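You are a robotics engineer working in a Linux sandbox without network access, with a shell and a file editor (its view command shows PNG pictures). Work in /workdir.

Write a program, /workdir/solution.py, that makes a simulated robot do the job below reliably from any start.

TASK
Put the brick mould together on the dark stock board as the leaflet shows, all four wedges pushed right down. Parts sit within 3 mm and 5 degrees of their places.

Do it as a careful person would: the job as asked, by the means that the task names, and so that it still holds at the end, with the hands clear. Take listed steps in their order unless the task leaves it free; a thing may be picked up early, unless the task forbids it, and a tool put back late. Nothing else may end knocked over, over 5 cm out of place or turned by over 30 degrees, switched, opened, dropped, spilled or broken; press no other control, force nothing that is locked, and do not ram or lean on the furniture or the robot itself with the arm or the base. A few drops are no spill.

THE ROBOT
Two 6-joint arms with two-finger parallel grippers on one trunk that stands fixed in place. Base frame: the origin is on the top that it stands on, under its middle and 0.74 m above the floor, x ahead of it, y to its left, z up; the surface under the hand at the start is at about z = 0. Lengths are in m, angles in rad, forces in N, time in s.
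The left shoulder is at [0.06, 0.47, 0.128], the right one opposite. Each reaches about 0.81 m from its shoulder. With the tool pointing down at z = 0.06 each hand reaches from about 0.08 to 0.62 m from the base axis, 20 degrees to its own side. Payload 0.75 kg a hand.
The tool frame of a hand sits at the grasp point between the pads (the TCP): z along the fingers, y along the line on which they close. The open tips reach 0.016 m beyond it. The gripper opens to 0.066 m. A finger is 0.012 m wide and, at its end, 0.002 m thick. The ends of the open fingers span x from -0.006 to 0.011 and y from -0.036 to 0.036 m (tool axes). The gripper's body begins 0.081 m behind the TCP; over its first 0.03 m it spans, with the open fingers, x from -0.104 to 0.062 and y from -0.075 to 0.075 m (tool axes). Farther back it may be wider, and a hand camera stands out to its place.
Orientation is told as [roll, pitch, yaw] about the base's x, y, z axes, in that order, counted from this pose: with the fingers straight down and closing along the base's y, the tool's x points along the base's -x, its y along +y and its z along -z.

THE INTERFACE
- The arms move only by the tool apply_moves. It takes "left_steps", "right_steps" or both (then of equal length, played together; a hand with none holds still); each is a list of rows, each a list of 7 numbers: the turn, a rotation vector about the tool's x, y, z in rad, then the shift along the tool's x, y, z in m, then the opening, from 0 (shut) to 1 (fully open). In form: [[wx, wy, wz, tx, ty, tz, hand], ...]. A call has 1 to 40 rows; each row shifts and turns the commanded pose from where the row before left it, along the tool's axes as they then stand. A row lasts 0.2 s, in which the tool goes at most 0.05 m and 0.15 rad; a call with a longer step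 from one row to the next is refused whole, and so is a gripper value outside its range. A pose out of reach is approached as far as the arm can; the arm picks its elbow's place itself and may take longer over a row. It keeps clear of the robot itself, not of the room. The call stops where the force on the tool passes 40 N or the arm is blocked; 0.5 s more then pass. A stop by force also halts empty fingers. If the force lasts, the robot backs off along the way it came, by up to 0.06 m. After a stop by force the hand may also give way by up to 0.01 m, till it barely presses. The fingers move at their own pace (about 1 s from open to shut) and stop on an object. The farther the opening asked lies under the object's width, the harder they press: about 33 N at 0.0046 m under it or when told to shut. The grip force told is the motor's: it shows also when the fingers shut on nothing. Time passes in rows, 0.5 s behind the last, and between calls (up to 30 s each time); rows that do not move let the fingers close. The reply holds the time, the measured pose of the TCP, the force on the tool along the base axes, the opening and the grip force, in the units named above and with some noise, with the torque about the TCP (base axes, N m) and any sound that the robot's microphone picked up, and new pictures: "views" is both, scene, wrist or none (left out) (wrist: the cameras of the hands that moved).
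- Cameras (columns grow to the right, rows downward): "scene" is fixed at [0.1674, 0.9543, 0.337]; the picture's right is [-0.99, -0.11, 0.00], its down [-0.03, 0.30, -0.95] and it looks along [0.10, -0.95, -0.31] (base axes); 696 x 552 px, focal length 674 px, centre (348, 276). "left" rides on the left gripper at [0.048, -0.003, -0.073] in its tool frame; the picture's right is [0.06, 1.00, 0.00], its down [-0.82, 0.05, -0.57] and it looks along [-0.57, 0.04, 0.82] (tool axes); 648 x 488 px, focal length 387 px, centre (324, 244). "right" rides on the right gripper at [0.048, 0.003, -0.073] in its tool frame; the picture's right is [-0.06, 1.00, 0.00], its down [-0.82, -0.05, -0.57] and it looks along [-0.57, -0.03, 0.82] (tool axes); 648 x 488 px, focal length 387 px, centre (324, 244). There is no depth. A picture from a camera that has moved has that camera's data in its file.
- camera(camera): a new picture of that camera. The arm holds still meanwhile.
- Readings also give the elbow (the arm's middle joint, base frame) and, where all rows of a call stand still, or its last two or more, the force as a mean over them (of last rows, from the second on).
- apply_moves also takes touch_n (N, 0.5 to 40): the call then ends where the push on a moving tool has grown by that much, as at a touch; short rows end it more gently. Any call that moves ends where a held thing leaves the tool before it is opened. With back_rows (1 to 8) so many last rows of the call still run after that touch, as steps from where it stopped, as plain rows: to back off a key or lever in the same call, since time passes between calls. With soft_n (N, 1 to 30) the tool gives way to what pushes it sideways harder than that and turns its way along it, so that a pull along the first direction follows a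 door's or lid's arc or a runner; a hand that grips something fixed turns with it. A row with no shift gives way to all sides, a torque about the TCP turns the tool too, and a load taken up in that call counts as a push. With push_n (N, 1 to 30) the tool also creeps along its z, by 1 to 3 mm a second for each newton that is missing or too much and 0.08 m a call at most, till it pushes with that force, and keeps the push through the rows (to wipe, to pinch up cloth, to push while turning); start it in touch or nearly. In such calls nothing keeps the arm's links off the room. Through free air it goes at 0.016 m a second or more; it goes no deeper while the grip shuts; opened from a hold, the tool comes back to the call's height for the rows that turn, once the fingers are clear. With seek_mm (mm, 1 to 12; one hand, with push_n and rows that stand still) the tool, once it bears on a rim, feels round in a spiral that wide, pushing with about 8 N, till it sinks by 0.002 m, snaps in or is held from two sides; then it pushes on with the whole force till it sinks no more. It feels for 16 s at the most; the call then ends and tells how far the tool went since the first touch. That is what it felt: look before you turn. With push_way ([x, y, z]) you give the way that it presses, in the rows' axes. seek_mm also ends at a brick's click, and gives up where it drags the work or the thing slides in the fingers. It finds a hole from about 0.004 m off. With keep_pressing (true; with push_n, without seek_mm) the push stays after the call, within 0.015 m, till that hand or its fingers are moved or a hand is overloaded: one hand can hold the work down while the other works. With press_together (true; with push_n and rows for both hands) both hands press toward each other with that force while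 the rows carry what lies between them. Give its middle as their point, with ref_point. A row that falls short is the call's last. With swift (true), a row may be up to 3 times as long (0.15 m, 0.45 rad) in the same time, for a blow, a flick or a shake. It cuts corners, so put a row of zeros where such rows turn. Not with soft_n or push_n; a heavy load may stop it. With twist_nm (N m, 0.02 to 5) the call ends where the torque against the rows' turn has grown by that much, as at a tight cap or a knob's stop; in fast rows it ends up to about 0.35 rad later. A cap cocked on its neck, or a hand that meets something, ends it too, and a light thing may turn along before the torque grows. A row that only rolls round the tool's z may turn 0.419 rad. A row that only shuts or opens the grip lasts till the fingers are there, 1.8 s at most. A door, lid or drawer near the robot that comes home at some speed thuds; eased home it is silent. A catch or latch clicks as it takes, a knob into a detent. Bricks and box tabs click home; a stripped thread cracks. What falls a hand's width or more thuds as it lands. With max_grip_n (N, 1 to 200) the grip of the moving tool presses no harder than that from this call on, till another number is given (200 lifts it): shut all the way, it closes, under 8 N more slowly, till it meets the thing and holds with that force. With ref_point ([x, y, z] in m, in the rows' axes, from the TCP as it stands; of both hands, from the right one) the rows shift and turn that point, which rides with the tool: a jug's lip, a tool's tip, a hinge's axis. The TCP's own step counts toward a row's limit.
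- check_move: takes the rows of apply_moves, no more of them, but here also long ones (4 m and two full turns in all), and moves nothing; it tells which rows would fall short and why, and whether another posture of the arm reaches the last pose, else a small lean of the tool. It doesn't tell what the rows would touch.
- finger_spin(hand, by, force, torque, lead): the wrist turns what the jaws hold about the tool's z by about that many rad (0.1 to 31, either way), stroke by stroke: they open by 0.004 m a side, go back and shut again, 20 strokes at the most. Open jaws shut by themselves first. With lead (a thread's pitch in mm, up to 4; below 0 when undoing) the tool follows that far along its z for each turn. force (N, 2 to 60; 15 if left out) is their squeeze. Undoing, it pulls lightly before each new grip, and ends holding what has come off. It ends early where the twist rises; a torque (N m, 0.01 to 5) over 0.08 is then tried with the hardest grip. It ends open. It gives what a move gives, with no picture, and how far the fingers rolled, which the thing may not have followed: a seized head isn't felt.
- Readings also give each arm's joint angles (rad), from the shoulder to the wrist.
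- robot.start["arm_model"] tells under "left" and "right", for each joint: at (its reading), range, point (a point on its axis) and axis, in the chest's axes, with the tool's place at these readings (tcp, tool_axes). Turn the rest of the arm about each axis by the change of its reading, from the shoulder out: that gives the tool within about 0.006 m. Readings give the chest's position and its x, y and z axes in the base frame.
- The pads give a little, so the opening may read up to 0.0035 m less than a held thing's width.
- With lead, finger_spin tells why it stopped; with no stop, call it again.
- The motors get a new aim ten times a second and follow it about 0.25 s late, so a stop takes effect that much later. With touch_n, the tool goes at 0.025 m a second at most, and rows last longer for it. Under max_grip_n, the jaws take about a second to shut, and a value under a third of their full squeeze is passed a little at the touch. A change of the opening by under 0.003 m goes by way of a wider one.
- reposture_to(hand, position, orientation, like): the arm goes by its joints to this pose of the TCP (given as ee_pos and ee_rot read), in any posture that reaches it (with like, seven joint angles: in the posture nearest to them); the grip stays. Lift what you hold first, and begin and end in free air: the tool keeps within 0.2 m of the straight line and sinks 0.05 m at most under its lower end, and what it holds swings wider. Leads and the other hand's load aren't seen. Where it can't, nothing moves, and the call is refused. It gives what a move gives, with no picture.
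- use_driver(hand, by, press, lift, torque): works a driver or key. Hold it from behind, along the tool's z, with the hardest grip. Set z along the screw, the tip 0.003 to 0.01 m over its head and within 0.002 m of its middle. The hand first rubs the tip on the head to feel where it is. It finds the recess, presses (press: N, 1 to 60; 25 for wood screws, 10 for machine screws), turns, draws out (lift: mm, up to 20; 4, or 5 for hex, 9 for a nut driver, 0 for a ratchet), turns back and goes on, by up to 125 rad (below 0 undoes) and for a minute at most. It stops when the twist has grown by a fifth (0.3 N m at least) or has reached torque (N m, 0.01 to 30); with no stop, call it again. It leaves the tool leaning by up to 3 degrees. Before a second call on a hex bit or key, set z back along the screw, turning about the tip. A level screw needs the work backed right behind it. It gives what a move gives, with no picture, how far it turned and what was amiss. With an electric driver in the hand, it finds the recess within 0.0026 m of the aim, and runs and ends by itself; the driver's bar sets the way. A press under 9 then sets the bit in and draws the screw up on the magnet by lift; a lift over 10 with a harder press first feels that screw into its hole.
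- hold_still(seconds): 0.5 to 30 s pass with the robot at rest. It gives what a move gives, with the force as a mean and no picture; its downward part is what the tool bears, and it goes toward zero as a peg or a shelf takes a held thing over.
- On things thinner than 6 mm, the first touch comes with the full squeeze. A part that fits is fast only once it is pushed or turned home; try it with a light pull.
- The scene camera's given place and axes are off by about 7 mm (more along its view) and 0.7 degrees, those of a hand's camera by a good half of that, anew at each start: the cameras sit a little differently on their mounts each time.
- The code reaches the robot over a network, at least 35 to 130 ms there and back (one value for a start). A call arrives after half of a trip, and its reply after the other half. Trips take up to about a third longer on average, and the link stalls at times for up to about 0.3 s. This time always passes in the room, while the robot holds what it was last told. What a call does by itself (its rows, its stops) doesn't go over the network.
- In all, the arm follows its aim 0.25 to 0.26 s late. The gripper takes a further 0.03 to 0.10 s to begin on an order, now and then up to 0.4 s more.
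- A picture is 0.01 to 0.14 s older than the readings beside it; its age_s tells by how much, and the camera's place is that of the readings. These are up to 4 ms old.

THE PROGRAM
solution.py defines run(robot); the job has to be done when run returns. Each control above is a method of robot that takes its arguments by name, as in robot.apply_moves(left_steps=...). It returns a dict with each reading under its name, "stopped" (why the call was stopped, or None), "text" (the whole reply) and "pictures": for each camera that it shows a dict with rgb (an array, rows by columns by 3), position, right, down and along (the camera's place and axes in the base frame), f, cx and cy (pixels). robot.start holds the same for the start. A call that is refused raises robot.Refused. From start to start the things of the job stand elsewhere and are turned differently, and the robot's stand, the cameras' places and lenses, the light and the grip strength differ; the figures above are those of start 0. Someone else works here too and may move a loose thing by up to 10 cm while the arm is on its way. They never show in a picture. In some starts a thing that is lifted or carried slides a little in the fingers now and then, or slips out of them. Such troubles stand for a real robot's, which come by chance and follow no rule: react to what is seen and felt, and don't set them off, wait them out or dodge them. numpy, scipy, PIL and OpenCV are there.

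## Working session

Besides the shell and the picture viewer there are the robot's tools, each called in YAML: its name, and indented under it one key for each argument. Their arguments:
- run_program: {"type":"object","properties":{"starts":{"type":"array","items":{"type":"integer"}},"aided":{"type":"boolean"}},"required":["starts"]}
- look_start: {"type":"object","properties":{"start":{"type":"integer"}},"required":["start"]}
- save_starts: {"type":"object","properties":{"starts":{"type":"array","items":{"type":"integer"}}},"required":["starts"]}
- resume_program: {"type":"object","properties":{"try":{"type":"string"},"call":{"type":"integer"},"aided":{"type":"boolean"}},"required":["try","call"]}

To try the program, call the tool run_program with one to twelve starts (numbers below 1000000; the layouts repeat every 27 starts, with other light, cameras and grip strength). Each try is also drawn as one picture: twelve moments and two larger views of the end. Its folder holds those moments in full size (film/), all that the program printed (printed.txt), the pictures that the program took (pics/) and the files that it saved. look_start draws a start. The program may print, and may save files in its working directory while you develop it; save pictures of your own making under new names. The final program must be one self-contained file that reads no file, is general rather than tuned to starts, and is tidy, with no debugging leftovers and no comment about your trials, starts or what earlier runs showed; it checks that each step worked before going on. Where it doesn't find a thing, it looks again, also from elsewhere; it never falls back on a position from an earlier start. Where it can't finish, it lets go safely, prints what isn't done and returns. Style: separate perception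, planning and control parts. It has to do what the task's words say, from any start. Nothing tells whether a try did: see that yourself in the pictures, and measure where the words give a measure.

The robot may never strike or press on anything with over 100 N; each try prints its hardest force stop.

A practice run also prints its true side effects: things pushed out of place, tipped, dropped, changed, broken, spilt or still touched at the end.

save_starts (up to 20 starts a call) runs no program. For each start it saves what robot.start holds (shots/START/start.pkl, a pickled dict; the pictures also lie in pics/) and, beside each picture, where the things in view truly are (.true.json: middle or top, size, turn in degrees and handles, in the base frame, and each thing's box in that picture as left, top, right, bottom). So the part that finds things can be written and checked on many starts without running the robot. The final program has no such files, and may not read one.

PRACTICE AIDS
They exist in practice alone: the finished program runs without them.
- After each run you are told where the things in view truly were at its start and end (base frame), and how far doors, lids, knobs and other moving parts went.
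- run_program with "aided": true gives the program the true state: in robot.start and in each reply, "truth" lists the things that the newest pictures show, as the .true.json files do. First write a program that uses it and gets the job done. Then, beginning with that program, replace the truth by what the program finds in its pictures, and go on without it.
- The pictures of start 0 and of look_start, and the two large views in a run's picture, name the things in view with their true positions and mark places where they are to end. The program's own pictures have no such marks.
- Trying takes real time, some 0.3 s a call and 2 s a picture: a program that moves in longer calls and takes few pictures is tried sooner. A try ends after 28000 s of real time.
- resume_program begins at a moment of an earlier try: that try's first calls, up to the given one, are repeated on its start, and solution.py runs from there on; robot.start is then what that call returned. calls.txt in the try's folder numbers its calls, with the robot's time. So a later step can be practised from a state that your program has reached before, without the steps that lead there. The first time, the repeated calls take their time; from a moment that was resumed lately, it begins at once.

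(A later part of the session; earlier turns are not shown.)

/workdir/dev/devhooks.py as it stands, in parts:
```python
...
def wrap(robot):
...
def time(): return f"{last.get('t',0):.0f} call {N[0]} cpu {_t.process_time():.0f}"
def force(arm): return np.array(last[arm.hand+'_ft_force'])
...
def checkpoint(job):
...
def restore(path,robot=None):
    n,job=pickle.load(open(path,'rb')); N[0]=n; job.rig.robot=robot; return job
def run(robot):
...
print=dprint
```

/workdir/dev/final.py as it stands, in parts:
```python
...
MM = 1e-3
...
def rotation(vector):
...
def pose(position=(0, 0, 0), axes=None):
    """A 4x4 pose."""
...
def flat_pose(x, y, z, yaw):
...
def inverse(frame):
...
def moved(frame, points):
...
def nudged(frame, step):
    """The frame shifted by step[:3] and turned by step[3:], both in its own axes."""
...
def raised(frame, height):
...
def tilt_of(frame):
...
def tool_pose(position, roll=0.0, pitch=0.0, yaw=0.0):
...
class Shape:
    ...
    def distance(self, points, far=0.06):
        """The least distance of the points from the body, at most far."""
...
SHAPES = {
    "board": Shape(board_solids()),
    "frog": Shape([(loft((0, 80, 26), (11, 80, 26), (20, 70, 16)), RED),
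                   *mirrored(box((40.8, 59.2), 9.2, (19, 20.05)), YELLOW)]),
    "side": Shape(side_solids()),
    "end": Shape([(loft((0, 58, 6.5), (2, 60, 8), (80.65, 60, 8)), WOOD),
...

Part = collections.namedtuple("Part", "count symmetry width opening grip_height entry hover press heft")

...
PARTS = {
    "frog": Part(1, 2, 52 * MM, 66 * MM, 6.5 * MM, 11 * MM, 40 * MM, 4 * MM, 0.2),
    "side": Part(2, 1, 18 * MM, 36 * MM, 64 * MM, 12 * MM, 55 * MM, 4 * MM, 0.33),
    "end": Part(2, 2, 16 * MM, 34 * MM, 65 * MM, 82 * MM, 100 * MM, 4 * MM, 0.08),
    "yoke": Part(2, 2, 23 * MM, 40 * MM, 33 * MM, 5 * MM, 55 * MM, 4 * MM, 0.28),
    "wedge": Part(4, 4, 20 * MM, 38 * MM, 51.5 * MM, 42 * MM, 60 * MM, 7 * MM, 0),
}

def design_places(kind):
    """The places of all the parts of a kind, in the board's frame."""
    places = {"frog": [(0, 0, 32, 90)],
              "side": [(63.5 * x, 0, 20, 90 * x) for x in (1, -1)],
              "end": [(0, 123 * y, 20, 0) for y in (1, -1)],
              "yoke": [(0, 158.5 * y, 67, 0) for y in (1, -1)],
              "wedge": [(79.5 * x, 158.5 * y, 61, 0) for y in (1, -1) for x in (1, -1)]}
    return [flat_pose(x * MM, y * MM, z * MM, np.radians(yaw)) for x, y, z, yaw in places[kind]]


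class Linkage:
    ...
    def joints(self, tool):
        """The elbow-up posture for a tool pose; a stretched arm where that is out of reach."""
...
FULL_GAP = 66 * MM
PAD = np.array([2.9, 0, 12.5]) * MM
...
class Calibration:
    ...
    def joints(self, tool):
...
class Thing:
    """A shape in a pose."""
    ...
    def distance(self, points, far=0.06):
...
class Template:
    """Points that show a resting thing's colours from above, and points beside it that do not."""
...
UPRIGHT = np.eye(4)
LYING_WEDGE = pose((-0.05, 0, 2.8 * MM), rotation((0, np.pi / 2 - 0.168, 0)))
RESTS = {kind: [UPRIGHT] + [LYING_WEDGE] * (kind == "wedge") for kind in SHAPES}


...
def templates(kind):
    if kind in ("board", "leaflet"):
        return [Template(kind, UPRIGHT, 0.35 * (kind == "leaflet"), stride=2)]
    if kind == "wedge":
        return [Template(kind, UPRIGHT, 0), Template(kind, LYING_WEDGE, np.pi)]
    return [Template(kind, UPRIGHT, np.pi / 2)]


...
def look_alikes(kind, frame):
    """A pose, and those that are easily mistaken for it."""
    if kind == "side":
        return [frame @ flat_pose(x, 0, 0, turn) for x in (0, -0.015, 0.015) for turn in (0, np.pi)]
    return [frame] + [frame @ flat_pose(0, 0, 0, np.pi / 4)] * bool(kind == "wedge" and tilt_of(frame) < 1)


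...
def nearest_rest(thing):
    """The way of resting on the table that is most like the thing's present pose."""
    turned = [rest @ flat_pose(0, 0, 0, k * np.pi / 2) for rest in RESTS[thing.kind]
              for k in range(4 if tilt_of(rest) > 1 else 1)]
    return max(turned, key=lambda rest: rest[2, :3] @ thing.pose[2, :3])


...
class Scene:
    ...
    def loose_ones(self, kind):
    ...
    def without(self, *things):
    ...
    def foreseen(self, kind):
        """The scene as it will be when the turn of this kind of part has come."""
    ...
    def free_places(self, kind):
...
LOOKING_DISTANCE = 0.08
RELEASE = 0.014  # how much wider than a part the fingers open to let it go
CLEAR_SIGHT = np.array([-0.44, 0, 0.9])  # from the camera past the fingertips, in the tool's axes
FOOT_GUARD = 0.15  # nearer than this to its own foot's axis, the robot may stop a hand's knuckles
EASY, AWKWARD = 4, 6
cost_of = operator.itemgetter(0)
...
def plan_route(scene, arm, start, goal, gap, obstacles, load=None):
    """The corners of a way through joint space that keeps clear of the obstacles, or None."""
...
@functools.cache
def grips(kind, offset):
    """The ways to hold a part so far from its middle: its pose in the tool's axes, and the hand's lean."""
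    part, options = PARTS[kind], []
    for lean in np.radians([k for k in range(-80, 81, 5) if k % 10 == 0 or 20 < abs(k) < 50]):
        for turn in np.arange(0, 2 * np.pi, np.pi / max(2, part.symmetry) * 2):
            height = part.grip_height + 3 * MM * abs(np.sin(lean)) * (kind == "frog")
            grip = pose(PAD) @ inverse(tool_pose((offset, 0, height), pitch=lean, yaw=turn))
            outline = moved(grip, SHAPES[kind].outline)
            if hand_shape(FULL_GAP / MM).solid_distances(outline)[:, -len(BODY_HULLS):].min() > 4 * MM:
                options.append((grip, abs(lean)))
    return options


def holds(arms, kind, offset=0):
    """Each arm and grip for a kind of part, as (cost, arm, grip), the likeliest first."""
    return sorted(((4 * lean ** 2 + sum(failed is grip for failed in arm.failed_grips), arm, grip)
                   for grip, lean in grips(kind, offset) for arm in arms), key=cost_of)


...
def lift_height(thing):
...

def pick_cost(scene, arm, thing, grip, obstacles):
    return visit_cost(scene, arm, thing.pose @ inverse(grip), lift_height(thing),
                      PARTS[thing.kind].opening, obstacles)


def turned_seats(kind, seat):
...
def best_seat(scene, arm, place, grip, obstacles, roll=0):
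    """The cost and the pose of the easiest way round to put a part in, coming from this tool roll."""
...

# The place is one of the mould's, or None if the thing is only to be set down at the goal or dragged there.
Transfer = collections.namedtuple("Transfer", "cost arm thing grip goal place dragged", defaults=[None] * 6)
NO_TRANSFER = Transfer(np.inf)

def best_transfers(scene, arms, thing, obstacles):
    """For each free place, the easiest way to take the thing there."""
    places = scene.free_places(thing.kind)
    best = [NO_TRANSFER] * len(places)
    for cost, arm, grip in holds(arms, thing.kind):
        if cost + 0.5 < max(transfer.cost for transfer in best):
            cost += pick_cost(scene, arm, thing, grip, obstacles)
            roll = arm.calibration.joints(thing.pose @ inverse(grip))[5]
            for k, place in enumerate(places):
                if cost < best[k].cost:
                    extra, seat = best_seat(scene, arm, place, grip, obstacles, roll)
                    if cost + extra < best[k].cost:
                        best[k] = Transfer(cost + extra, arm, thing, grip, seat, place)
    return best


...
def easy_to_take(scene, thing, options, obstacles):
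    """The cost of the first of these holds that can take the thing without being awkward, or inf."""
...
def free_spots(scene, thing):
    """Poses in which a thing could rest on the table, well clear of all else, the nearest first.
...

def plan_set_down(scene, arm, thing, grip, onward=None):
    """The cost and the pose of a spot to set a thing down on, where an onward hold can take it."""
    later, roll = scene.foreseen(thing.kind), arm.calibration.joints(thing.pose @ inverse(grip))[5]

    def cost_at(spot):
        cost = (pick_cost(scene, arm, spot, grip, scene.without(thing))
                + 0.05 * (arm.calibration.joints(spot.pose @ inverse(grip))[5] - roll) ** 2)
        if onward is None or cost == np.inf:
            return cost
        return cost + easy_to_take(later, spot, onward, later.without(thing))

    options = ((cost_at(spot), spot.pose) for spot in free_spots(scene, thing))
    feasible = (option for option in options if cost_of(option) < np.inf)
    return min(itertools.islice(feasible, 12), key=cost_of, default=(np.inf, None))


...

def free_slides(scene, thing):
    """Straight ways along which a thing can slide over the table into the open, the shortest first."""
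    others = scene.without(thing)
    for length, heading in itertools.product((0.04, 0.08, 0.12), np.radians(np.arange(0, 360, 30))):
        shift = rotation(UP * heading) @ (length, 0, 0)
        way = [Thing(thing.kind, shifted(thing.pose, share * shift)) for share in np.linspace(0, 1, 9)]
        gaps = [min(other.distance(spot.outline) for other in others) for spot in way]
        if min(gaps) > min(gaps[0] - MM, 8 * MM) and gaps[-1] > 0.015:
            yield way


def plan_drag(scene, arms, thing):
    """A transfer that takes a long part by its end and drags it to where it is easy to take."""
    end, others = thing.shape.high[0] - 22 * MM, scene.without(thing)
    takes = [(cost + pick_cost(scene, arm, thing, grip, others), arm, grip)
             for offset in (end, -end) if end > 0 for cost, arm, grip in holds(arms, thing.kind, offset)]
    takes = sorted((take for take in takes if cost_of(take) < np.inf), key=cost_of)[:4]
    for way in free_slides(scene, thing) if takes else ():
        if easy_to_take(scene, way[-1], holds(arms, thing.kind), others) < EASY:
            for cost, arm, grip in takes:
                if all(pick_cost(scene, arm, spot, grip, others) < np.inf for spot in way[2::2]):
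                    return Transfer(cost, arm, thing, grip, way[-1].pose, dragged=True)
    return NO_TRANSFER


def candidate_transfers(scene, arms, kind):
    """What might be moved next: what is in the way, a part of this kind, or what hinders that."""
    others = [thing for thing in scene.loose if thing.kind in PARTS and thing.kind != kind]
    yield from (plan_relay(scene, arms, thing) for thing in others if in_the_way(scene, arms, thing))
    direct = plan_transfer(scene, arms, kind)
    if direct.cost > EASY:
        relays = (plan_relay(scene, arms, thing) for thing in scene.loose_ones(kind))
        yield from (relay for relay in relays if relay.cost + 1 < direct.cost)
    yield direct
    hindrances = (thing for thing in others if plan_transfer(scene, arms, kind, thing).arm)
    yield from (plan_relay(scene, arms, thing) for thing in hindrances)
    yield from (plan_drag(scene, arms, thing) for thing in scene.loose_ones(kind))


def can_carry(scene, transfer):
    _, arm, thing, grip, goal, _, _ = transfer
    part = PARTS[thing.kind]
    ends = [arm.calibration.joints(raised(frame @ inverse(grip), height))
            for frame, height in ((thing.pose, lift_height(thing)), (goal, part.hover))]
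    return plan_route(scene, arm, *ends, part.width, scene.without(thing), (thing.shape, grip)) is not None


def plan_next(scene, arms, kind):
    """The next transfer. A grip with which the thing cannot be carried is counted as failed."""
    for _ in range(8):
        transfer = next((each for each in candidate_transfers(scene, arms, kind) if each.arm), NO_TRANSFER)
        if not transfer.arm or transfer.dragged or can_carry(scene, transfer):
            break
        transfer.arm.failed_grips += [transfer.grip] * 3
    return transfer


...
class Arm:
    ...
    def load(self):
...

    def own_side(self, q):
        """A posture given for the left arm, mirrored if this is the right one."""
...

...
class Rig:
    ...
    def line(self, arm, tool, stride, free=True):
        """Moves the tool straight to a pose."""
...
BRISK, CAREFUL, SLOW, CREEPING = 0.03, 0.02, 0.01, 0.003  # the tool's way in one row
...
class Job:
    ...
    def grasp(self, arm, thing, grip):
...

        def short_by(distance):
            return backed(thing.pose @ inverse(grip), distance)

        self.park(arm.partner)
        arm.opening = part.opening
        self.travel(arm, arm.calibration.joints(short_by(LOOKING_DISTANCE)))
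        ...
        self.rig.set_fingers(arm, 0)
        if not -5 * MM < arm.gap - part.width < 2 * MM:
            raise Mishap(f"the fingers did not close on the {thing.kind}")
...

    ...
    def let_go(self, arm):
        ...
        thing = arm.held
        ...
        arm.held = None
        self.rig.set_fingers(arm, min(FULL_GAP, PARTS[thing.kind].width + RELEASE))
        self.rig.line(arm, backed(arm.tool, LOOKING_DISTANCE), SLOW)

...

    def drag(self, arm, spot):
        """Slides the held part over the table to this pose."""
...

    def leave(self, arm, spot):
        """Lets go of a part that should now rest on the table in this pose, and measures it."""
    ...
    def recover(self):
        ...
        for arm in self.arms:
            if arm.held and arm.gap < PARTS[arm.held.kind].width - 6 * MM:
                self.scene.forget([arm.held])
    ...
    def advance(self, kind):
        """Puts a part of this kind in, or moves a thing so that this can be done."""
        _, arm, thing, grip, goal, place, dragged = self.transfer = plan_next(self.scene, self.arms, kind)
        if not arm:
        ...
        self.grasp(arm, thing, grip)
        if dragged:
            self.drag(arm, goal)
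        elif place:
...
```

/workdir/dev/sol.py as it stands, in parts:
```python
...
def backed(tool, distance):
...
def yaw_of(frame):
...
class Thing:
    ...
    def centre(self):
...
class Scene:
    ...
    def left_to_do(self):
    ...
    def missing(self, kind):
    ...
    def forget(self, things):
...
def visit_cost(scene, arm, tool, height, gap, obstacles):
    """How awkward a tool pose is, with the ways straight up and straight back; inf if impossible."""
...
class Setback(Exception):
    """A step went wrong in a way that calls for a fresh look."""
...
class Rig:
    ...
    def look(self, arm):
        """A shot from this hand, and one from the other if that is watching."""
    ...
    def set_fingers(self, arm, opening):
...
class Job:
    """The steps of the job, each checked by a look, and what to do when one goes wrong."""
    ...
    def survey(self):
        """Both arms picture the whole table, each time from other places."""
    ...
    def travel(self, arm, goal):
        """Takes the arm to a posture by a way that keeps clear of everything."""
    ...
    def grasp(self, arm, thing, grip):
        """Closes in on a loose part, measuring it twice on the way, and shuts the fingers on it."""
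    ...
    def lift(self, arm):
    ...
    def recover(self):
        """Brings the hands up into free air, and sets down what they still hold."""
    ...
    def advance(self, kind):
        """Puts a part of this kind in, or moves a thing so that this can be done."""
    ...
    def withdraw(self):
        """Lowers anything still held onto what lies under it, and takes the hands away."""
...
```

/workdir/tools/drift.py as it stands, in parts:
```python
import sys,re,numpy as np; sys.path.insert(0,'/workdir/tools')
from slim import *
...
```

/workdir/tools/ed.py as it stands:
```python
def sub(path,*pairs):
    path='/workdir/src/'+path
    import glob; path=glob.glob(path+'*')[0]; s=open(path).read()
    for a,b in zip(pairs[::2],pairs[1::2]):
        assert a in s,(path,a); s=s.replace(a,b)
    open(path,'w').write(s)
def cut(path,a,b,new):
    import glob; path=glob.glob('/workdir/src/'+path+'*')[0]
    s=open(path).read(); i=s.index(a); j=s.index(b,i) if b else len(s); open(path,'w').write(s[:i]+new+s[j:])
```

```bash
cd /workdir; export OMP_NUM_THREADS=1 OPENBLAS_NUM_THREADS=1; cp -r src out/src_031; cat > /tmp/e.py <<'EOF'
import sys
sys.path.insert(0,'/workdir/tools')
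from ed import *
sub('m1b','"count symmetry width opening grip_height','"count symmetry width grip_height',
'52 * MM, 66 * MM,','52 * MM,','18 * MM, 36 * MM,','18 * MM,','16 * MM, 34 * MM,','16 * MM,','23 * MM, 40 * MM,','23 * MM,','20 * MM, 38 * MM,','20 * MM,',
'''}


def design_places''','''}


def held_width(kind, grip):
    """How thick a part is between the pads. A fallen yoke is held across a leg or across its back."""
    width = PARTS[kind].width
    return (5.5 * MM, width, 12.5 * MM)[np.abs(grip[1, :3]).argmax()] if kind == "yoke" else width


def design_places''')
sub('m3d','''RESTS = {kind: [UPRIGHT] + [LYING_WEDGE] * (kind == "wedge") for kind in SHAPES}
''','''LYING_YOKE = pose((0, 36.75 * MM, 11.5 * MM), rotation((np.pi / 2, 0, 0)))
RESTS = dict.fromkeys(SHAPES, [UPRIGHT]) | {"wedge": [UPRIGHT, LYING_WEDGE], "yoke": [UPRIGHT, LYING_YOKE]}
''','''    if kind == "wedge":
        return [Template(kind, UPRIGHT, 0), Template(kind, LYING_WEDGE, np.pi)]
    return [Template(kind, UPRIGHT, np.pi / 2)]
''','''    return [Template(kind, rest, np.pi / 2 * (kind != "wedge") if rest is UPRIGHT else np.pi)
            for rest in RESTS[kind]]
''','''    return [frame] + [frame @ flat_pose(0, 0, 0, np.pi / 4)] * bool(kind == "wedge" and tilt_of(frame) < 1)
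''','''    if kind == "wedge" and tilt_of(frame) < 1:
        return [frame, frame @ flat_pose(0, 0, 0, np.pi / 4)]
    if kind == "yoke" and tilt_of(frame) > 1:
        return [frame, nudged(frame, (0, 0, 70 * MM, 0, np.pi, 0))]
    return [frame]
''','''    turned = [rest @ flat_pose(0, 0, 0, k * np.pi / 2) for rest in RESTS[thing.kind]
              for k in range(4 if tilt_of(rest) > 1 else 1)]
''','''    turned = [UPRIGHT] + [each for rest in RESTS[thing.kind][1:] for each in turned_seats(thing.kind, rest)]
''')
sub('m4','''RELEASE = 0.014  # how much wider than a part the fingers open to let it go
''','''APPROACH, RELEASE = 0.018, 0.014  # how much wider than a part the fingers open to take it and to let it go
''','def grips(kind, offset):','def grips(kind, offset=0):',
'''def holds(arms, kind, offset=0):
    """Each arm and grip for a kind of part, as (cost, arm, grip), the likeliest first."""
''','''def fallen_grip(point, lean, turn):
    """A grip on this point (in millimetres) of a yoke that lies on its side, and the hand's lean."""
    tool = tool_pose(moved(LYING_YOKE, np.array(point) * MM), pitch=lean, yaw=turn)
    return pose(PAD) @ inverse(tool) @ LYING_YOKE, abs(lean)


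BACK_GRIPS = [fallen_grip((0, 0, 36.75), lean, turn) for lean in np.linspace(-0.6, 0.6, 7) for turn in (0, np.pi)]
LEG_GRIPS = [fallen_grip((x, 4.5, 10), -0.58 * way, np.pi / 2 * way) for x in (88.75, -88.75) for way in (1, -1)]


def holds(arms, options):
    """Each arm with each of these grips, as (cost, arm, grip), the likeliest first."""
''','for grip, lean in grips(kind, offset) for arm in arms)','for grip, lean in options for arm in arms)',
'holds(arms, thing.kind)','holds(arms, grips(thing.kind))','holds(arms, thing.kind, offset)','holds(arms, grips(thing.kind, offset))',
'''def pick_cost(scene, arm, thing, grip, obstacles):
''','''def opening_for(kind, grip):
    return min(FULL_GAP, held_width(kind, grip) + APPROACH)


def pick_cost(scene, arm, thing, grip, obstacles):
''','PARTS[thing.kind].opening, obstacles)','opening_for(thing.kind, grip), obstacles)',
'''# The place is one of the mould's, or None if the thing is only to be set down at the goal or dragged there.
Transfer = collections.namedtuple("Transfer", "cost arm thing grip goal place dragged", defaults=[None] * 6)
''','''# The place is one of the mould's, or None if the thing is only to be left at the goal on the table.
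# A thing that is not carried there has a way: the poses through which it slides or rolls.
Transfer = collections.namedtuple("Transfer", "cost arm thing grip goal place way", defaults=[None] * 6)
''','''way[-1].pose, dragged=True)''','''way[-1].pose, way=[way[-1].pose])''',
'transfer.dragged','transfer.way',
'''    takes = [(cost + pick_cost(scene, arm, thing, grip, others), arm, grip)
             for offset in (end, -end) if end > 0 for cost, arm, grip in holds(arms, grips(thing.kind, offset))]
''','''    takes = [(cost + pick_cost(scene, arm, thing, grip, others), arm, grip)
             for cost, arm, grip in holds(arms, grips(thing.kind, end) + grips(thing.kind, -end)) if end > 0]
''',
'''    part = PARTS[thing.kind]
    ends = [arm.calibration.joints(raised(frame @ inverse(grip), height))
            for frame, height in ((thing.pose, lift_height(thing)), (goal, part.hover))]
    return plan_route(scene, arm, *ends, part.width, scene.without(thing), (thing.shape, grip)) is not None
''','''    ends = [arm.calibration.joints(raised(frame @ inverse(grip), height))
            for frame, height in ((thing.pose, lift_height(thing)), (goal, PARTS[thing.kind].hover))]
    gap = held_width(thing.kind, grip)
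    return plan_route(scene, arm, *ends, gap, scene.without(thing), (thing.shape, grip)) is not None
''')
cut('m4','def plan_set_down','def free_slides','''def plan_set_down(scene, arm, thing, grip, onward=lambda spot: 0):
    """The cost and the pose of a spot to set a thing down on, given the cost of going on from there."""
    roll = arm.calibration.joints(thing.pose @ inverse(grip))[5]

    def cost_at(spot):
        cost = (pick_cost(scene, arm, spot, grip, scene.without(thing))
                + 0.05 * (arm.calibration.joints(spot.pose @ inverse(grip))[5] - roll) ** 2)
        return cost + onward(spot) if cost < np.inf else cost

    options = ((cost_at(spot), spot.pose) for spot in free_spots(scene, thing))
    feasible = (option for option in options if cost_of(option) < np.inf)
    return min(itertools.islice(feasible, 12), key=cost_of, default=(np.inf, None))


def best_relay(scene, arms, thing, options, onward):
    """A transfer with one of these grips to a spot on the table from which it is easy to go on."""
    takes = [(pick_cost(scene, arm, thing, grip, scene.without(thing))
              + cost / 4 + 3 * (np.pi - tilt_of(thing.pose @ inverse(grip))) ** 2, arm, grip)
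             for cost, arm, grip in holds(arms, options)]
    for cost, arm, grip in sorted((take for take in takes if cost_of(take) < np.inf), key=cost_of)[:4]:
        extra, spot = plan_set_down(scene, arm, thing, grip, onward)
        if extra < np.inf:
            return Transfer(cost + extra, arm, thing, grip, spot)
    return NO_TRANSFER


def plan_relay(scene, arms, thing):
    """A transfer to a spot on the table from which the thing can be taken to a free place."""
    later, options = scene.foreseen(thing.kind), grips(thing.kind)
    onward = sorted(((cost + min(cost_of(best_seat(later, arm, place, grip, later.without(*later.loose)))
                                 for place in later.free_places(thing.kind)), arm, grip)
                     for cost, arm, grip in holds(arms, options) if cost < AWKWARD), key=cost_of)
    return best_relay(scene, arms, thing, options,
                      lambda spot: easy_to_take(later, spot, onward, later.without(thing)))


def plan_roll(scene, arms, yoke, obstacles):
    """A transfer that takes a fallen yoke by a leg and rolls it so far up that it drops onto its soles."""
    edge, best = pose((0, -11.5 * MM, 0)), NO_TRANSFER
    *way, upright = [Thing("yoke", nudged(yoke.pose @ edge, (0, 0, 0, -angle, 0, 0)) @ inverse(edge))
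                     for angle in np.radians([*range(0, 79, 13), 90])]
    roomy = min(other.distance(upright.outline) for other in obstacles) > 4 * MM
    for cost, arm, grip in holds(arms, LEG_GRIPS) if roomy else ():
        postures = [arm.calibration.joints(spot.pose @ inverse(grip)) for spot in way]
        if min(map(arm.linkage.slack, postures)) > 0.05 and np.abs(np.diff(postures, axis=0)).max() < 0.7:
            cost += max(pick_cost(scene, arm, spot, grip, obstacles) for spot in way[::3])
            roll = Transfer(cost, arm, yoke, grip, upright.pose, way=[spot.pose for spot in way[1:]])
            best = min(best, roll, key=cost_of)
    return best


def plan_righting(scene, arms, yoke):
    """A roll for a fallen yoke or, if that is awkward where it lies, a transfer to a better spot."""
    others = scene.without(yoke)
    roll = plan_roll(scene, arms, yoke, others)
    if roll.cost < AWKWARD:
        return roll
    relay = best_relay(scene, arms, yoke, BACK_GRIPS, lambda spot: plan_roll(scene, arms, spot, others).cost)
    return min(roll, relay, key=cost_of)


''')
sub('m4','''    """What might be moved next: what is in the way, a part of this kind, or what hinders that."""
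''','''    """What might be moved next: what has fallen or is in the way, a part of this kind, or what hinders it."""
    fallen = [yoke for yoke in scene.loose_ones("yoke") if tilt_of(yoke.pose) > 1]
    yield from (plan_righting(scene, arms, yoke) for yoke in fallen)
''')
sub('m5','''    def own_side(self, q):''','''    def closed_on(self, kind, grip):
        """Whether the fingers are as far apart as this grip on a part would keep them."""
        return -4.5 * MM < self.gap - held_width(kind, grip) < 2 * MM

    def own_side(self, q):''')
sub('m6','''        part = PARTS[thing.kind]

        def short_by''','''        def short_by''','arm.opening = part.opening','arm.opening = opening_for(thing.kind, grip)',
'if not -5 * MM < arm.gap - part.width < 2 * MM:','if not arm.closed_on(thing.kind, grip):',
'min(FULL_GAP, PARTS[thing.kind].width + RELEASE)','min(FULL_GAP, held_width(thing.kind, arm.grip) + RELEASE)',
'if arm.held and arm.gap < PARTS[arm.held.kind].width - 6 * MM:','if arm.held and arm.gap < held_width(arm.held.kind, arm.grip) - 5 * MM:',
'goal, place, dragged =','goal, place, way =','''        if dragged:
            self.drag(arm, goal)''','''        if way:
            self.drag(arm, way, goal)''')
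cut('m6','    def drag(','    def leave(','''    def drag(self, arm, way, spot):
        """Slides or rolls the held part over the table through these poses, and leaves it in the spot."""
        with contextlib.suppress(Setback):
            for frame in way:
                self.rig.line(arm, raised(frame @ inverse(arm.grip), 2 * MM), SLOW, free=False)
                print("   dragged", DEV.force(arm), arm.gap)  #DEV
        self.leave(arm, spot)

''')
EOF
python3 /tmp/e.py && python3 tools/build.py && awk 'length>110' dev/final.py; cat > /tmp/s.py <<'EOF'
import sys,re,glob; sys.path.insert(0,'/workdir/dev')
from rec import load
import numpy as np,collections
C=collections.Counter()
for d in sorted(glob.glob('/workdir/runs/027_*'))[:5]:
    for x in load(d):
        if x[0]!='note':
            for h in ('left','right'):
                if x[2][h+'_grip_force']>15: C[round(x[2][h+'_finger_gap']*1e3*2)/2]+=1
print(sorted(C.items()))
EOF
python3 /tmp/s.py
```

```text
2067 lines
BACK_GRIPS = [fallen_grip((0, 0, 36.75), lean, turn) for lean in np.linspace(-0.6, 0.6, 7) for turn in (0, np.pi)]
LEG_GRIPS = [fallen_grip((x, 4.5, 10), -0.58 * way, np.pi / 2 * way) for x in (88.75, -88.75) for way in (1, -1)]
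[(15.0, 177), (15.5, 14), (17.5, 167), (18.0, 2), (18.5, 65), (19.0, 205), (22.5, 122), (51.5, 72)]
```

```bash
cd /workdir; export OMP_NUM_THREADS=1 OPENBLAS_NUM_THREADS=1; cat > /tmp/e.py <<'EOF'
import sys
sys.path.insert(0,'/workdir/tools')
from ed import *
cut('m5','    def closed_on','    def own_side','')
sub('m6','if not arm.closed_on(thing.kind, grip):','if not -4.5 * MM < arm.gap - held_width(thing.kind, grip) < 2 * MM:')
cut('m4','BACK_GRIPS = ','def holds(','''BACK_GRIPS = [fallen_grip((0, 0, 36.75), lean, turn)
              for lean in np.linspace(-0.6, 0.6, 7) for turn in (0, np.pi)]
LEG_GRIPS = [fallen_grip((88.75 * end, 4.5, 10), -0.58 * turn, np.pi / 2 * turn)
             for end in (1, -1) for turn in (1, -1)]


''')
EOF
python3 /tmp/e.py && python3 tools/build.py; cat > tools/t_fall.py <<'EOF'
"""planner feasibility for fallen yokes at random places"""
import sys,os,time,glob; sys.path.insert(0,'/workdir/dev')
import sol,devhooks as DEV,numpy as np,re
from sol import *
rng=np.random.default_rng(int(sys.argv[1])); res=collections.Counter()
for d in sorted(glob.glob('/workdir/runs/02[67]_*')):
    cks=sorted(glob.glob(d+'/ck*.pkl'))
    for ck in cks:
        job=DEV.restore(ck)
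        if job.scene.board and job.scene.left_to_do[:1]==['yoke'] and not any(a.held for a in job.arms): break
    sc=job.scene
    for yoke in sc.loose_ones('yoke'):
        old=yoke.pose
        for k in range(20):
            yoke.pose=flat_pose(*(old[:2,3]+rng.normal(size=2)*.015),0,yaw_of(old)+rng.normal()*.2+np.pi*rng.integers(2))@LYING_YOKE
            if min(o.distance(yoke.outline) for o in sc.without(yoke))>0.002: break
        t=time.time(); p=plan_righting(sc,job.arms,yoke); tag='none' if not p.arm else 'roll' if p.way else 'relay'
        res[tag]+=1; print(d[-8:],yoke.centre.round(3),round(np.degrees(yaw_of(yoke.pose))),tag,round(p.cost,1),p.arm and p.arm.hand,f'{time.time()-t:.1f}s', f'gap {min(o.distance(yoke.outline) for o in sc.without(yoke)):.3f}')
        yoke.pose=old
print(res)
EOF
python3 tools/t_fall.py 0
```

```text
2065 linesTraceback (most recent call last):
  File "/workdir/tools/t_fall.py", line 17, in <module>
    t=time.time(); p=plan_righting(sc,job.arms,yoke); tag='none' if not p.arm else 'roll' if p.way else 'relay'
                     ~~~~~~~~~~~~~^^^^^^^^^^^^^^^^^^
  File "/workdir/dev/sol.py", line 1481, in plan_righting
    roll = plan_roll(scene, arms, yoke, others)
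  File "/workdir/dev/sol.py", line 1472, in plan_roll
    cost += max(pick_cost(scene, arm, spot, grip, obstacles) for spot in way[::3])
            ~~~^^^^^^^^^^^^^^^^^^^^^^^^^^^^^^^^^^^^^^^^^^^^^^^^^^^^^^^^^^^^^^^^^^^
  File "/workdir/dev/sol.py", line 1472, in <genexpr>
    cost += max(pick_cost(scene, arm, spot, grip, obstacles) for spot in way[::3])
                ~~~~~~~~~^^^^^^^^^^^^^^^^^^^^^^^^^^^^^^^^^^^
  File "/workdir/dev/sol.py", line 1318, in pick_cost
    return visit_cost(scene, arm, thing.pose @ inverse(grip), lift_height(thing),
                      opening_for(thing.kind, grip), obstacles)
  File "/workdir/dev/sol.py", line 1299, in visit_cost
    if slack < 0.03 or np.ptp([q[5] for q in postures]) > 1 or cramp > 0.015 or arm.is_barred(tool):
                                                                                ~~~~~~~~~~~~~^^^^^^
  File "/workdir/dev/sol.py", line 1611, in is_barred
    return any((np.abs(difference(barred, tool)) < spreads(10, 6)).all() for barred in self.barred_poses)
                                                                                       ^^^^^^^^^^^^^^^^^
AttributeError: 'Arm' object has no attribute 'barred_poses'
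```

```bash
cd /workdir; export OMP_NUM_THREADS=1 OPENBLAS_NUM_THREADS=1; sed -i "s/^    n,job=pickle.load(open(path,'rb')); N\[0\]=n; job.rig.robot=robot; return job/    n,job=pickle.load(open(path,'rb')); N[0]=n; job.rig.robot=robot\n    for a in job.arms: a.__dict__.setdefault('barred_poses',[])\n    return job/" dev/devhooks.py; python3 tools/t_fall.py 0
```

```text
start100 [ 0.271 -0.298  0.012] 3 relay 2.9 right 3.9s gap 0.060
start100 [0.613 0.43  0.012] -70 relay 4.1 left 12.1s gap 0.044
start105 [0.318 0.494 0.012] 42 relay 3.3 left 3.4s gap 0.060
start105 [ 0.235 -0.388  0.012] 179 relay 3.8 right 6.1s gap 0.005
_start81 [0.307 0.409 0.012] -76 relay 4.0 left 7.4s gap 0.060
_start81 [ 0.241 -0.444  0.012] 121 relay 3.7 right 5.3s gap 0.044
_start89 [0.329 0.422 0.012] -26 roll 4.6 left 0.2s gap 0.024
_start89 [ 0.249 -0.369  0.012] -179 relay 3.2 right 8.6s gap 0.010
_start91 [ 0.272 -0.33   0.012] 141 relay 3.3 right 5.0s gap 0.060
_start91 [0.335 0.497 0.012] 63 roll 2.2 left 0.1s gap 0.060
_start92 [ 0.24  -0.312  0.012] 70 relay 3.0 right 4.4s gap 0.052
_start92 [0.296 0.471 0.011] -132 relay 3.8 left 3.7s gap 0.060
_start95 [0.377 0.478 0.012] -41 relay 3.6 left 34.7s gap 0.045
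_start95 [ 0.597 -0.424  0.012] -83 relay 4.6 right 15.7s gap 0.023
_start96 [ 0.388 -0.442  0.012] -88 relay 3.0 right 9.8s gap 0.033
_start96 [0.112 0.194 0.012] -116 roll 2.1 left 0.1s gap 0.060
_start97 [0.161 0.302 0.012] 31 relay 3.7 left 2.0s gap 0.060
_start97 [ 0.303 -0.542  0.012] -3 relay 3.3 right 4.8s gap 0.045
_start98 [0.272 0.39  0.012] -5 relay 4.0 left 8.9s gap 0.038
_start98 [ 0.44  -0.455  0.012] -13 relay 3.2 right 16.8s gap 0.027
start109 [ 0.294 -0.396  0.012] -169 relay 3.4 right 9.2s gap 0.053
start109 [0.1   0.251 0.012] 22 relay 3.1 left 8.5s gap 0.049
start117 [ 0.309 -0.467  0.012] 159 relay 3.9 right 8.7s gap 0.052
start117 [0.213 0.407 0.012] 31 relay 4.1 left 15.4s gap 0.007
start120 [0.255 0.377 0.012] -174 relay 3.4 left 6.5s gap 0.036
start120 [ 0.28  -0.318  0.012] -13 relay 3.3 right 6.1s gap 0.037
start121 [ 0.344 -0.433  0.012] 81 relay 3.3 right 6.0s gap 0.029
start121 [0.284 0.4   0.012] 16 relay 3.0 left 6.8s gap 0.053
start126 [ 0.271 -0.554  0.012] 111 roll 2.2 right 0.1s gap 0.053
start126 [0.213 0.33  0.012] -10 relay 3.1 left 7.2s gap 0.024
start130 [ 0.256 -0.409  0.012] 142 relay 3.5 right 11.0s gap 0.044
start130 [0.213 0.501 0.012] 64 relay 4.3 left 19.1s gap 0.003
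start131 [0.303 0.534 0.012] -22 roll 2.0 left 0.1s gap 0.060
start131 [ 0.255 -0.277  0.011] -173 relay 3.1 right 5.2s gap 0.022
start133 [ 0.089 -0.209  0.012] 71 relay 3.0 right 5.0s gap 0.060
start133 [0.386 0.454 0.012] 164 roll 2.1 left 0.2s gap 0.057
start134 [0.401 0.433 0.012] 141 relay 2.7 left 9.8s gap 0.017
start134 [ 0.28  -0.463  0.012] 126 relay 4.2 right 20.0s gap 0.060
Counter({'relay': 32, 'roll': 6})
```

```bash
cd /workdir; cat > out/probe_fall.py <<'EOF'
import sys; sys.path.insert(0,'/workdir/dev')
import sol, devhooks as DEV
from sol import *
sol.print=DEV.dprint; say=DEV.dprint
def truth(name='yoke'):
    return [(np.round(t['centre'],3).tolist(),t['yaw'],t['tilt']) for t in DEV.last.get('truth',[]) if name in t['name']]
def topple(job,yoke,rng):
    sc=job.scene
    takes=sorted(((c+pick_cost(sc,a,yoke,g,sc.without(yoke)),a,g) for c,a,g in holds(job.arms,grips('yoke'))),key=cost_of)
    c,arm,grip=takes[0]
    job.grasp(arm,yoke,grip); job.lift(arm)
    spots=list(itertools.islice(free_spots(sc,yoke),300)); rng.shuffle(spots)
    for s in spots:
        for sign in (1,-1):
            f=raised(nudged(s.pose,(0,0,0,sign*.65,0,0)),0.025)
            if visit_cost(sc,arm,f@inverse(arm.grip),0.06,FULL_GAP,sc.without(yoke))<3:
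                job.travel(arm,arm.calibration.joints(raised(f@inverse(arm.grip),.06)))
                job.rig.line(arm,f@inverse(arm.grip),SLOW); sc.forget([yoke]); arm.held=None
                job.rig.set_fingers(arm,FULL_GAP); job.rig.line(arm,backed(arm.tool,.08),SLOW); job.rig.look(arm); say('TOPPLED',truth()); return
    raise Setback('no spot')
def run(robot):
    robot=DEV.wrap(robot); job=Job(robot); job.survey(); sc=job.scene
    rng=np.random.default_rng(int(abs(robot.start['left_ee_pos'][0])*1e4))
    for trial in range(2):
        try:
            for yoke in sc.loose_ones('yoke'): topple(job,yoke,rng)
        except Setback as e: say('Setback in toppling',e); job.recover()
        job.survey(); say('SEEN',[(y.centre.round(3).tolist(),round(np.degrees(tilt_of(y.pose)))) for y in sc.loose_ones('yoke')])
        for k in range(8):
            if not [y for y in sc.loose_ones('yoke') if tilt_of(y.pose)>1] and not sc.missing('yoke'): print('trial',trial,'righted after',k,'steps'); break
            DEV.checkpoint(job)
            try:
                if sc.missing('yoke'): job.survey(); continue
                job.advance('frog'); say('AFTER',truth())
            except Setback as e:
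                say('Setback:',e,truth()); job.recover()
                if isinstance(e,Mishap): job.survey()
        else: print('trial',trial,'FAILED')
    job.withdraw()
EOF
cp out/probe_fall.py solution.py
```

```text
(no output)
```

run_program:
  starts: [0]
  aided: true

```text
start 0: the program ran to its end; ended at 417 s after 128 calls; force stops 0; side effects: none; picture: runs/032_start0/film.png
truly, at the start (base frame, m): frog block middle [0.162, -0.053, 0.01], turned -122.0 degrees; mould side middle [0.401, 0.188, 0.041], turned 2.0 degrees; mould end middle [0.218, 0.269, 0.041], turned -64.0 degrees; steel yoke middle [0.313, 0.415, 0.022], turned 20.0 degrees; wedge middle [0.414, 0.438, 0.031], turned -81.0 degrees; wedge middle [0.569, 0.248, 0.031], turned -145.0 degrees; mould side middle [0.406, -0.266, 0.041], turned 175.0 degrees; mould end middle [0.196, -0.21, 0.041], turned -97.0 degrees; steel yoke middle [0.249, -0.453, 0.022], turned -148.0 degrees; wedge middle [0.556, -0.346, 0.037], turned -105.0 degrees; wedge middle [0.395, -0.366, 0.031], turned -114.0 degrees; wedge holder middle [0.46, 0.295, 0.024], turned -90.0 degrees; wedge holder middle [0.549, -0.373, 0.024], turned -105.0 degrees; leaflet middle [0.703, 0.0, 0.133], turned -91.0 degrees
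truly, at the end (base frame, m): frog block middle [0.162, -0.053, 0.01], turned -122.0 degrees; mould side middle [0.401, 0.188, 0.041], turned 2.0 degrees; mould end middle [0.218, 0.269, 0.041], turned -64.0 degrees; steel yoke middle [0.406, 0.583, 0.022], turned 118.0 degrees; wedge middle [0.414, 0.438, 0.031], turned -81.0 degrees; wedge middle [0.569, 0.248, 0.031], turned -145.0 degrees; mould side middle [0.406, -0.266, 0.041], turned 175.0 degrees; mould end middle [0.196, -0.21, 0.041], turned -97.0 degrees; steel yoke middle [0.37, -0.558, 0.022], turned 179.0 degrees; wedge middle [0.395, -0.366, 0.031], turned -114.0 degrees; wedge holder middle [0.46, 0.295, 0.024], turned -90.0 degrees; wedge holder middle [0.549, -0.373, 0.024], turned -105.0 degrees
trial 0 righted after 0 steps
trial 1 righted after 2 steps
```

```bash
cd /workdir; cut -c1-200 runs/032_start0/dev.txt | sed 's/slop \[[^]]*\]//'; ls runs/032_start0/*.jpg
```

```text
board [ 0.377 -0.029] [np.float64(0.8), np.float64(0.7)]
   cand end 0.59 [0.215 0.275 0.   ]
   cand yoke 0.58 [0.31  0.415 0.   ]
   cand yoke 0.52 [ 0.245 -0.455  0.   ]
   cand wedge 0.56 [ 0.39  -0.365  0.   ]
   cand wedge 0.59 [ 0.555 -0.345  0.   ]
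survey 30 call 8 cpu 48 {} leaflet [array([0.703, 0.002])] board [ 0.378 -0.03 ]
   side(0.404,-0.266,0.041) side(0.399,0.187,0.041) end(0.217,0.268,0.041) end(0.194,-0.211,0.041) holder(0.458,0.295,0.024) holder(0.547,-0.373,0.024) yoke(0.311,0.415,0.021) yoke(0.248,-0.453,0.022)
   sight #10 0.96 moved [-0.3 -0.6 -0.  -0.  -0.1 -0. ] 
   sight #12 0.98 moved [ 0.8 -0.  -0.  -0.  -0.2 -0.2] 
   grasp miss [ 0.8  0.1 -0.  -3.  -2.2  6. ]
   held #18 0.96 moved [  0.8   0.2  -1.   -4.2 -10.7  -1.3]  grip [-0.   0.   0.4 -4.4  6.1 -2.5]
TOPPLED [([0.333, 0.522, 0.022], -6.0, 0), ([0.249, -0.453, 0.022], -148.0, 0)]
   sight #26 0.98 moved [ 1.2  0.4 -0.   0.  -0.1  1.9] 
   sight #28 0.98 moved [-0.1  0.3  0.   0.  -0.3 -2.4] 
   grasp miss [ 0.4 -0.7 -0.7  0.1  2.7  0.7]
   held #34 0.94 moved [ 0.  -0.5  0.5 -5.4 -5.  -0.5]  grip [-0.5  0.   0.6 -4.   4.4 -0.6]
TOPPLED [([0.333, 0.522, 0.022], -6.0, 0), ([0.35, -0.496, 0.022], -83.0, 0)]
survey 159 call 48 cpu 115 {} leaflet [array([ 0.705, -0.001])] board [ 0.379 -0.03 ]
   side(0.405,-0.266,0.041) side(0.400,0.187,0.041) end(0.217,0.268,0.041) end(0.194,-0.211,0.041) holder(0.459,0.295,0.024) holder(0.548,-0.373,0.024) frog(0.160,-0.053,0.010) wedge(0.394,-0.367,0.03
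SEEN [([0.331, 0.522, 0.021], 0), ([0.349, -0.496, 0.022], 0)]
   sight #50 0.97 moved [ 2.   2.3 -0.  -0.  -0.1  0.9] 
   sight #52 0.96 moved [ 0.3 -0.3  0.  -0.  -0.1  2.2] 
   grasp miss [-0.5  0.8  0.1 -4.  -1.7 -0.1]
   held #58 0.61 moved [-0.6  0.3  0.7  6.8 -6.2  3.1]  grip [-0.8 -0.   0.7  6.8  6.2  3.2]
TOPPLED [([0.406, 0.583, 0.022], 118.0, 0), ([0.35, -0.496, 0.022], -83.0, 0)]
   sight #67 0.97 moved [ 0.3 -0.4 -0.  -0.  -0.1 -0.9] 
   sight #69 0.98 moved [ 0.   0.3  0.  -0.  -0.4 -1.1] 
   grasp miss [0.8 0.3 0.7 0.5 2.5 7.6]
   held #75 0.94 moved [ 0.7  0.1 -0.2  0.8 -8.3 -6.8]  grip [ 0.2 -0.   0.7  0.3  5.8 -6.3]
TOPPLED [([0.406, 0.583, 0.022], 118.0, 0), ([0.317, -0.587, 0.011], 57.0, 90)]
survey 302 call 89 cpu 172 {} leaflet [array([ 0.705, -0.001])] board [ 0.378 -0.031]
   side(0.404,-0.267,0.041) side(0.400,0.187,0.041) end(0.217,0.268,0.041) end(0.194,-0.211,0.041) holder(0.459,0.294,0.024) holder(0.547,-0.374,0.024) frog(0.160,-0.054,0.010) wedge(0.393,-0.367,0.03
SEEN [([0.315, -0.588, 0.012], 90), ([0.405, 0.582, 0.022], 0)]
yoke right from [ 0.315 -0.588  0.012] to [ 0.347 -0.56   0.011] lean 90 cost 4.5 t 302 call 89 cpu 185
   sight #91 0.96 moved [ 0.6 -0.  -0.2 -0.  -2.4 -0.1] 
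   sight #93 0.92 moved [-0.   0.   0.1 -0.   1.4 -0.1] 
   grasp miss [-1.1 -0.9 -0.4 -3.6 -2.4  3.8]
   held #99 0.89 moved [  0.1   0.9  -0.   -3.6  -3.7 -10.5]  grip [ -0.1  -0.    1.1  -3.6 -10.5  -3.7]
   held #101 0.90 moved [-0.  -0.   0.  -1.7  0.2 -1.1]  grip [-0.   0.   0.1 -1.7 -1.1  0.2]
   align 0 miss 1.6 dz 0.0
   align 1 miss 0.4 dz -0.8
   sight #109 0.96 moved [-1.8  0.  -0.1 -0.   3.  -0. ] 
AFTER [([0.406, 0.583, 0.022], 118.0, 0), ([0.326, -0.559, 0.011], 0.0, 90)]
yoke right from [ 0.325 -0.558  0.012] to [ 0.358 -0.558  0.   ] lean 57 cost 3.4 t 374 call 109 cpu 186
   sight #111 0.93 moved [ 1.   0.   0.8 -0.   3.5  0. ] 
   sight #113 0.87 moved [ 0.1  0.  -0.8 -0.  -5.4  0.1] 
   grasp miss [-0.8 -1.   0.3 -0.2 -2.6 -5.6]
   dragged [-5.3  3.6 -1.8] 0.0055
   dragged [-5.1  3.5 -1.6] 0.0055
   dragged [-6.3  2.6 -1.2] 0.0055
   dragged [-5.5  2.3 -1.9] 0.0055
   dragged [-6.7  2.1 -1.3] 0.0055
   dragged [-8.3  2.9 -0.1] 0.0055
   sight #127 0.96 moved [  0.6   6.7  -0.    0.1  -0.  -23.4] 
AFTER [([0.406, 0.583, 0.022], 118.0, 0), ([0.37, -0.558, 0.022], 179.0, 0)]
runs/032_start0/v008_survey.jpg
runs/032_start0/v010_sight.jpg
runs/032_start0/v012_sight.jpg
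runs/032_start0/v018_held.jpg
runs/032_start0/v026_sight.jpg
runs/032_start0/v028_sight.jpg
runs/032_start0/v034_held.jpg
runs/032_start0/v048_survey.jpg
runs/032_start0/v050_sight.jpg
runs/032_start0/v052_sight.jpg
runs/032_start0/v058_held.jpg
runs/032_start0/v067_sight.jpg
runs/032_start0/v069_sight.jpg
runs/032_start0/v075_held.jpg
runs/032_start0/v089_survey.jpg
runs/032_start0/v091_sight.jpg
runs/032_start0/v093_sight.jpg
runs/032_start0/v099_held.jpg
runs/032_start0/v101_held.jpg
runs/032_start0/v109_sight.jpg
runs/032_start0/v111_sight.jpg
runs/032_start0/v113_sight.jpg
runs/032_start0/v127_sight.jpg
```

```bash
cd /workdir; python3 -c "
import cv2,numpy as np
d='runs/032_start0/'
ims=[cv2.resize(cv2.imread(d+n+'.jpg'),(486,366)) for n in ('v093_sight','v099_held','v113_sight','v127_sight')]
cv2.imwrite('out/m.png',np.vstack([np.hstack(ims[:2]),np.hstack(ims[2:])]))"; ls -la --time-style=full-iso runs/032_start0/ | awk '{print $7,$9}' | sort | sed -n '2,3p;$p'
```

```text
00:00:00.000000000 calls.txt
00:00:00.000000000 film.png
18:30:34.306416027 .
```

View /workdir/out/m.png

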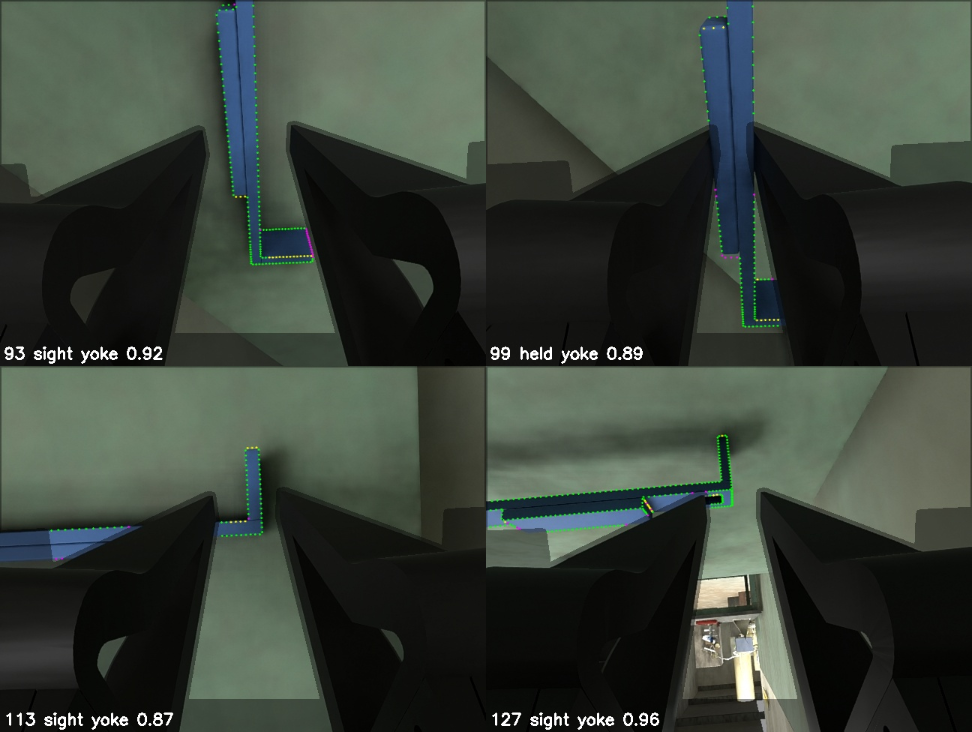

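```bash
cd /workdir; sed -i 's/f=raised(nudged(s.pose,(0,0,0,sign\*.65,0,0)),0.025)/f=raised(nudged(s.pose,(0,0,0,sign*.85,0,0)),0.02)/; s/FULL_GAP,sc.without(yoke))<3/FULL_GAP,sc.without(yoke))<6/' out/probe_fall.py; cp out/probe_fall.py solution.py
```

```text
(no output)
```

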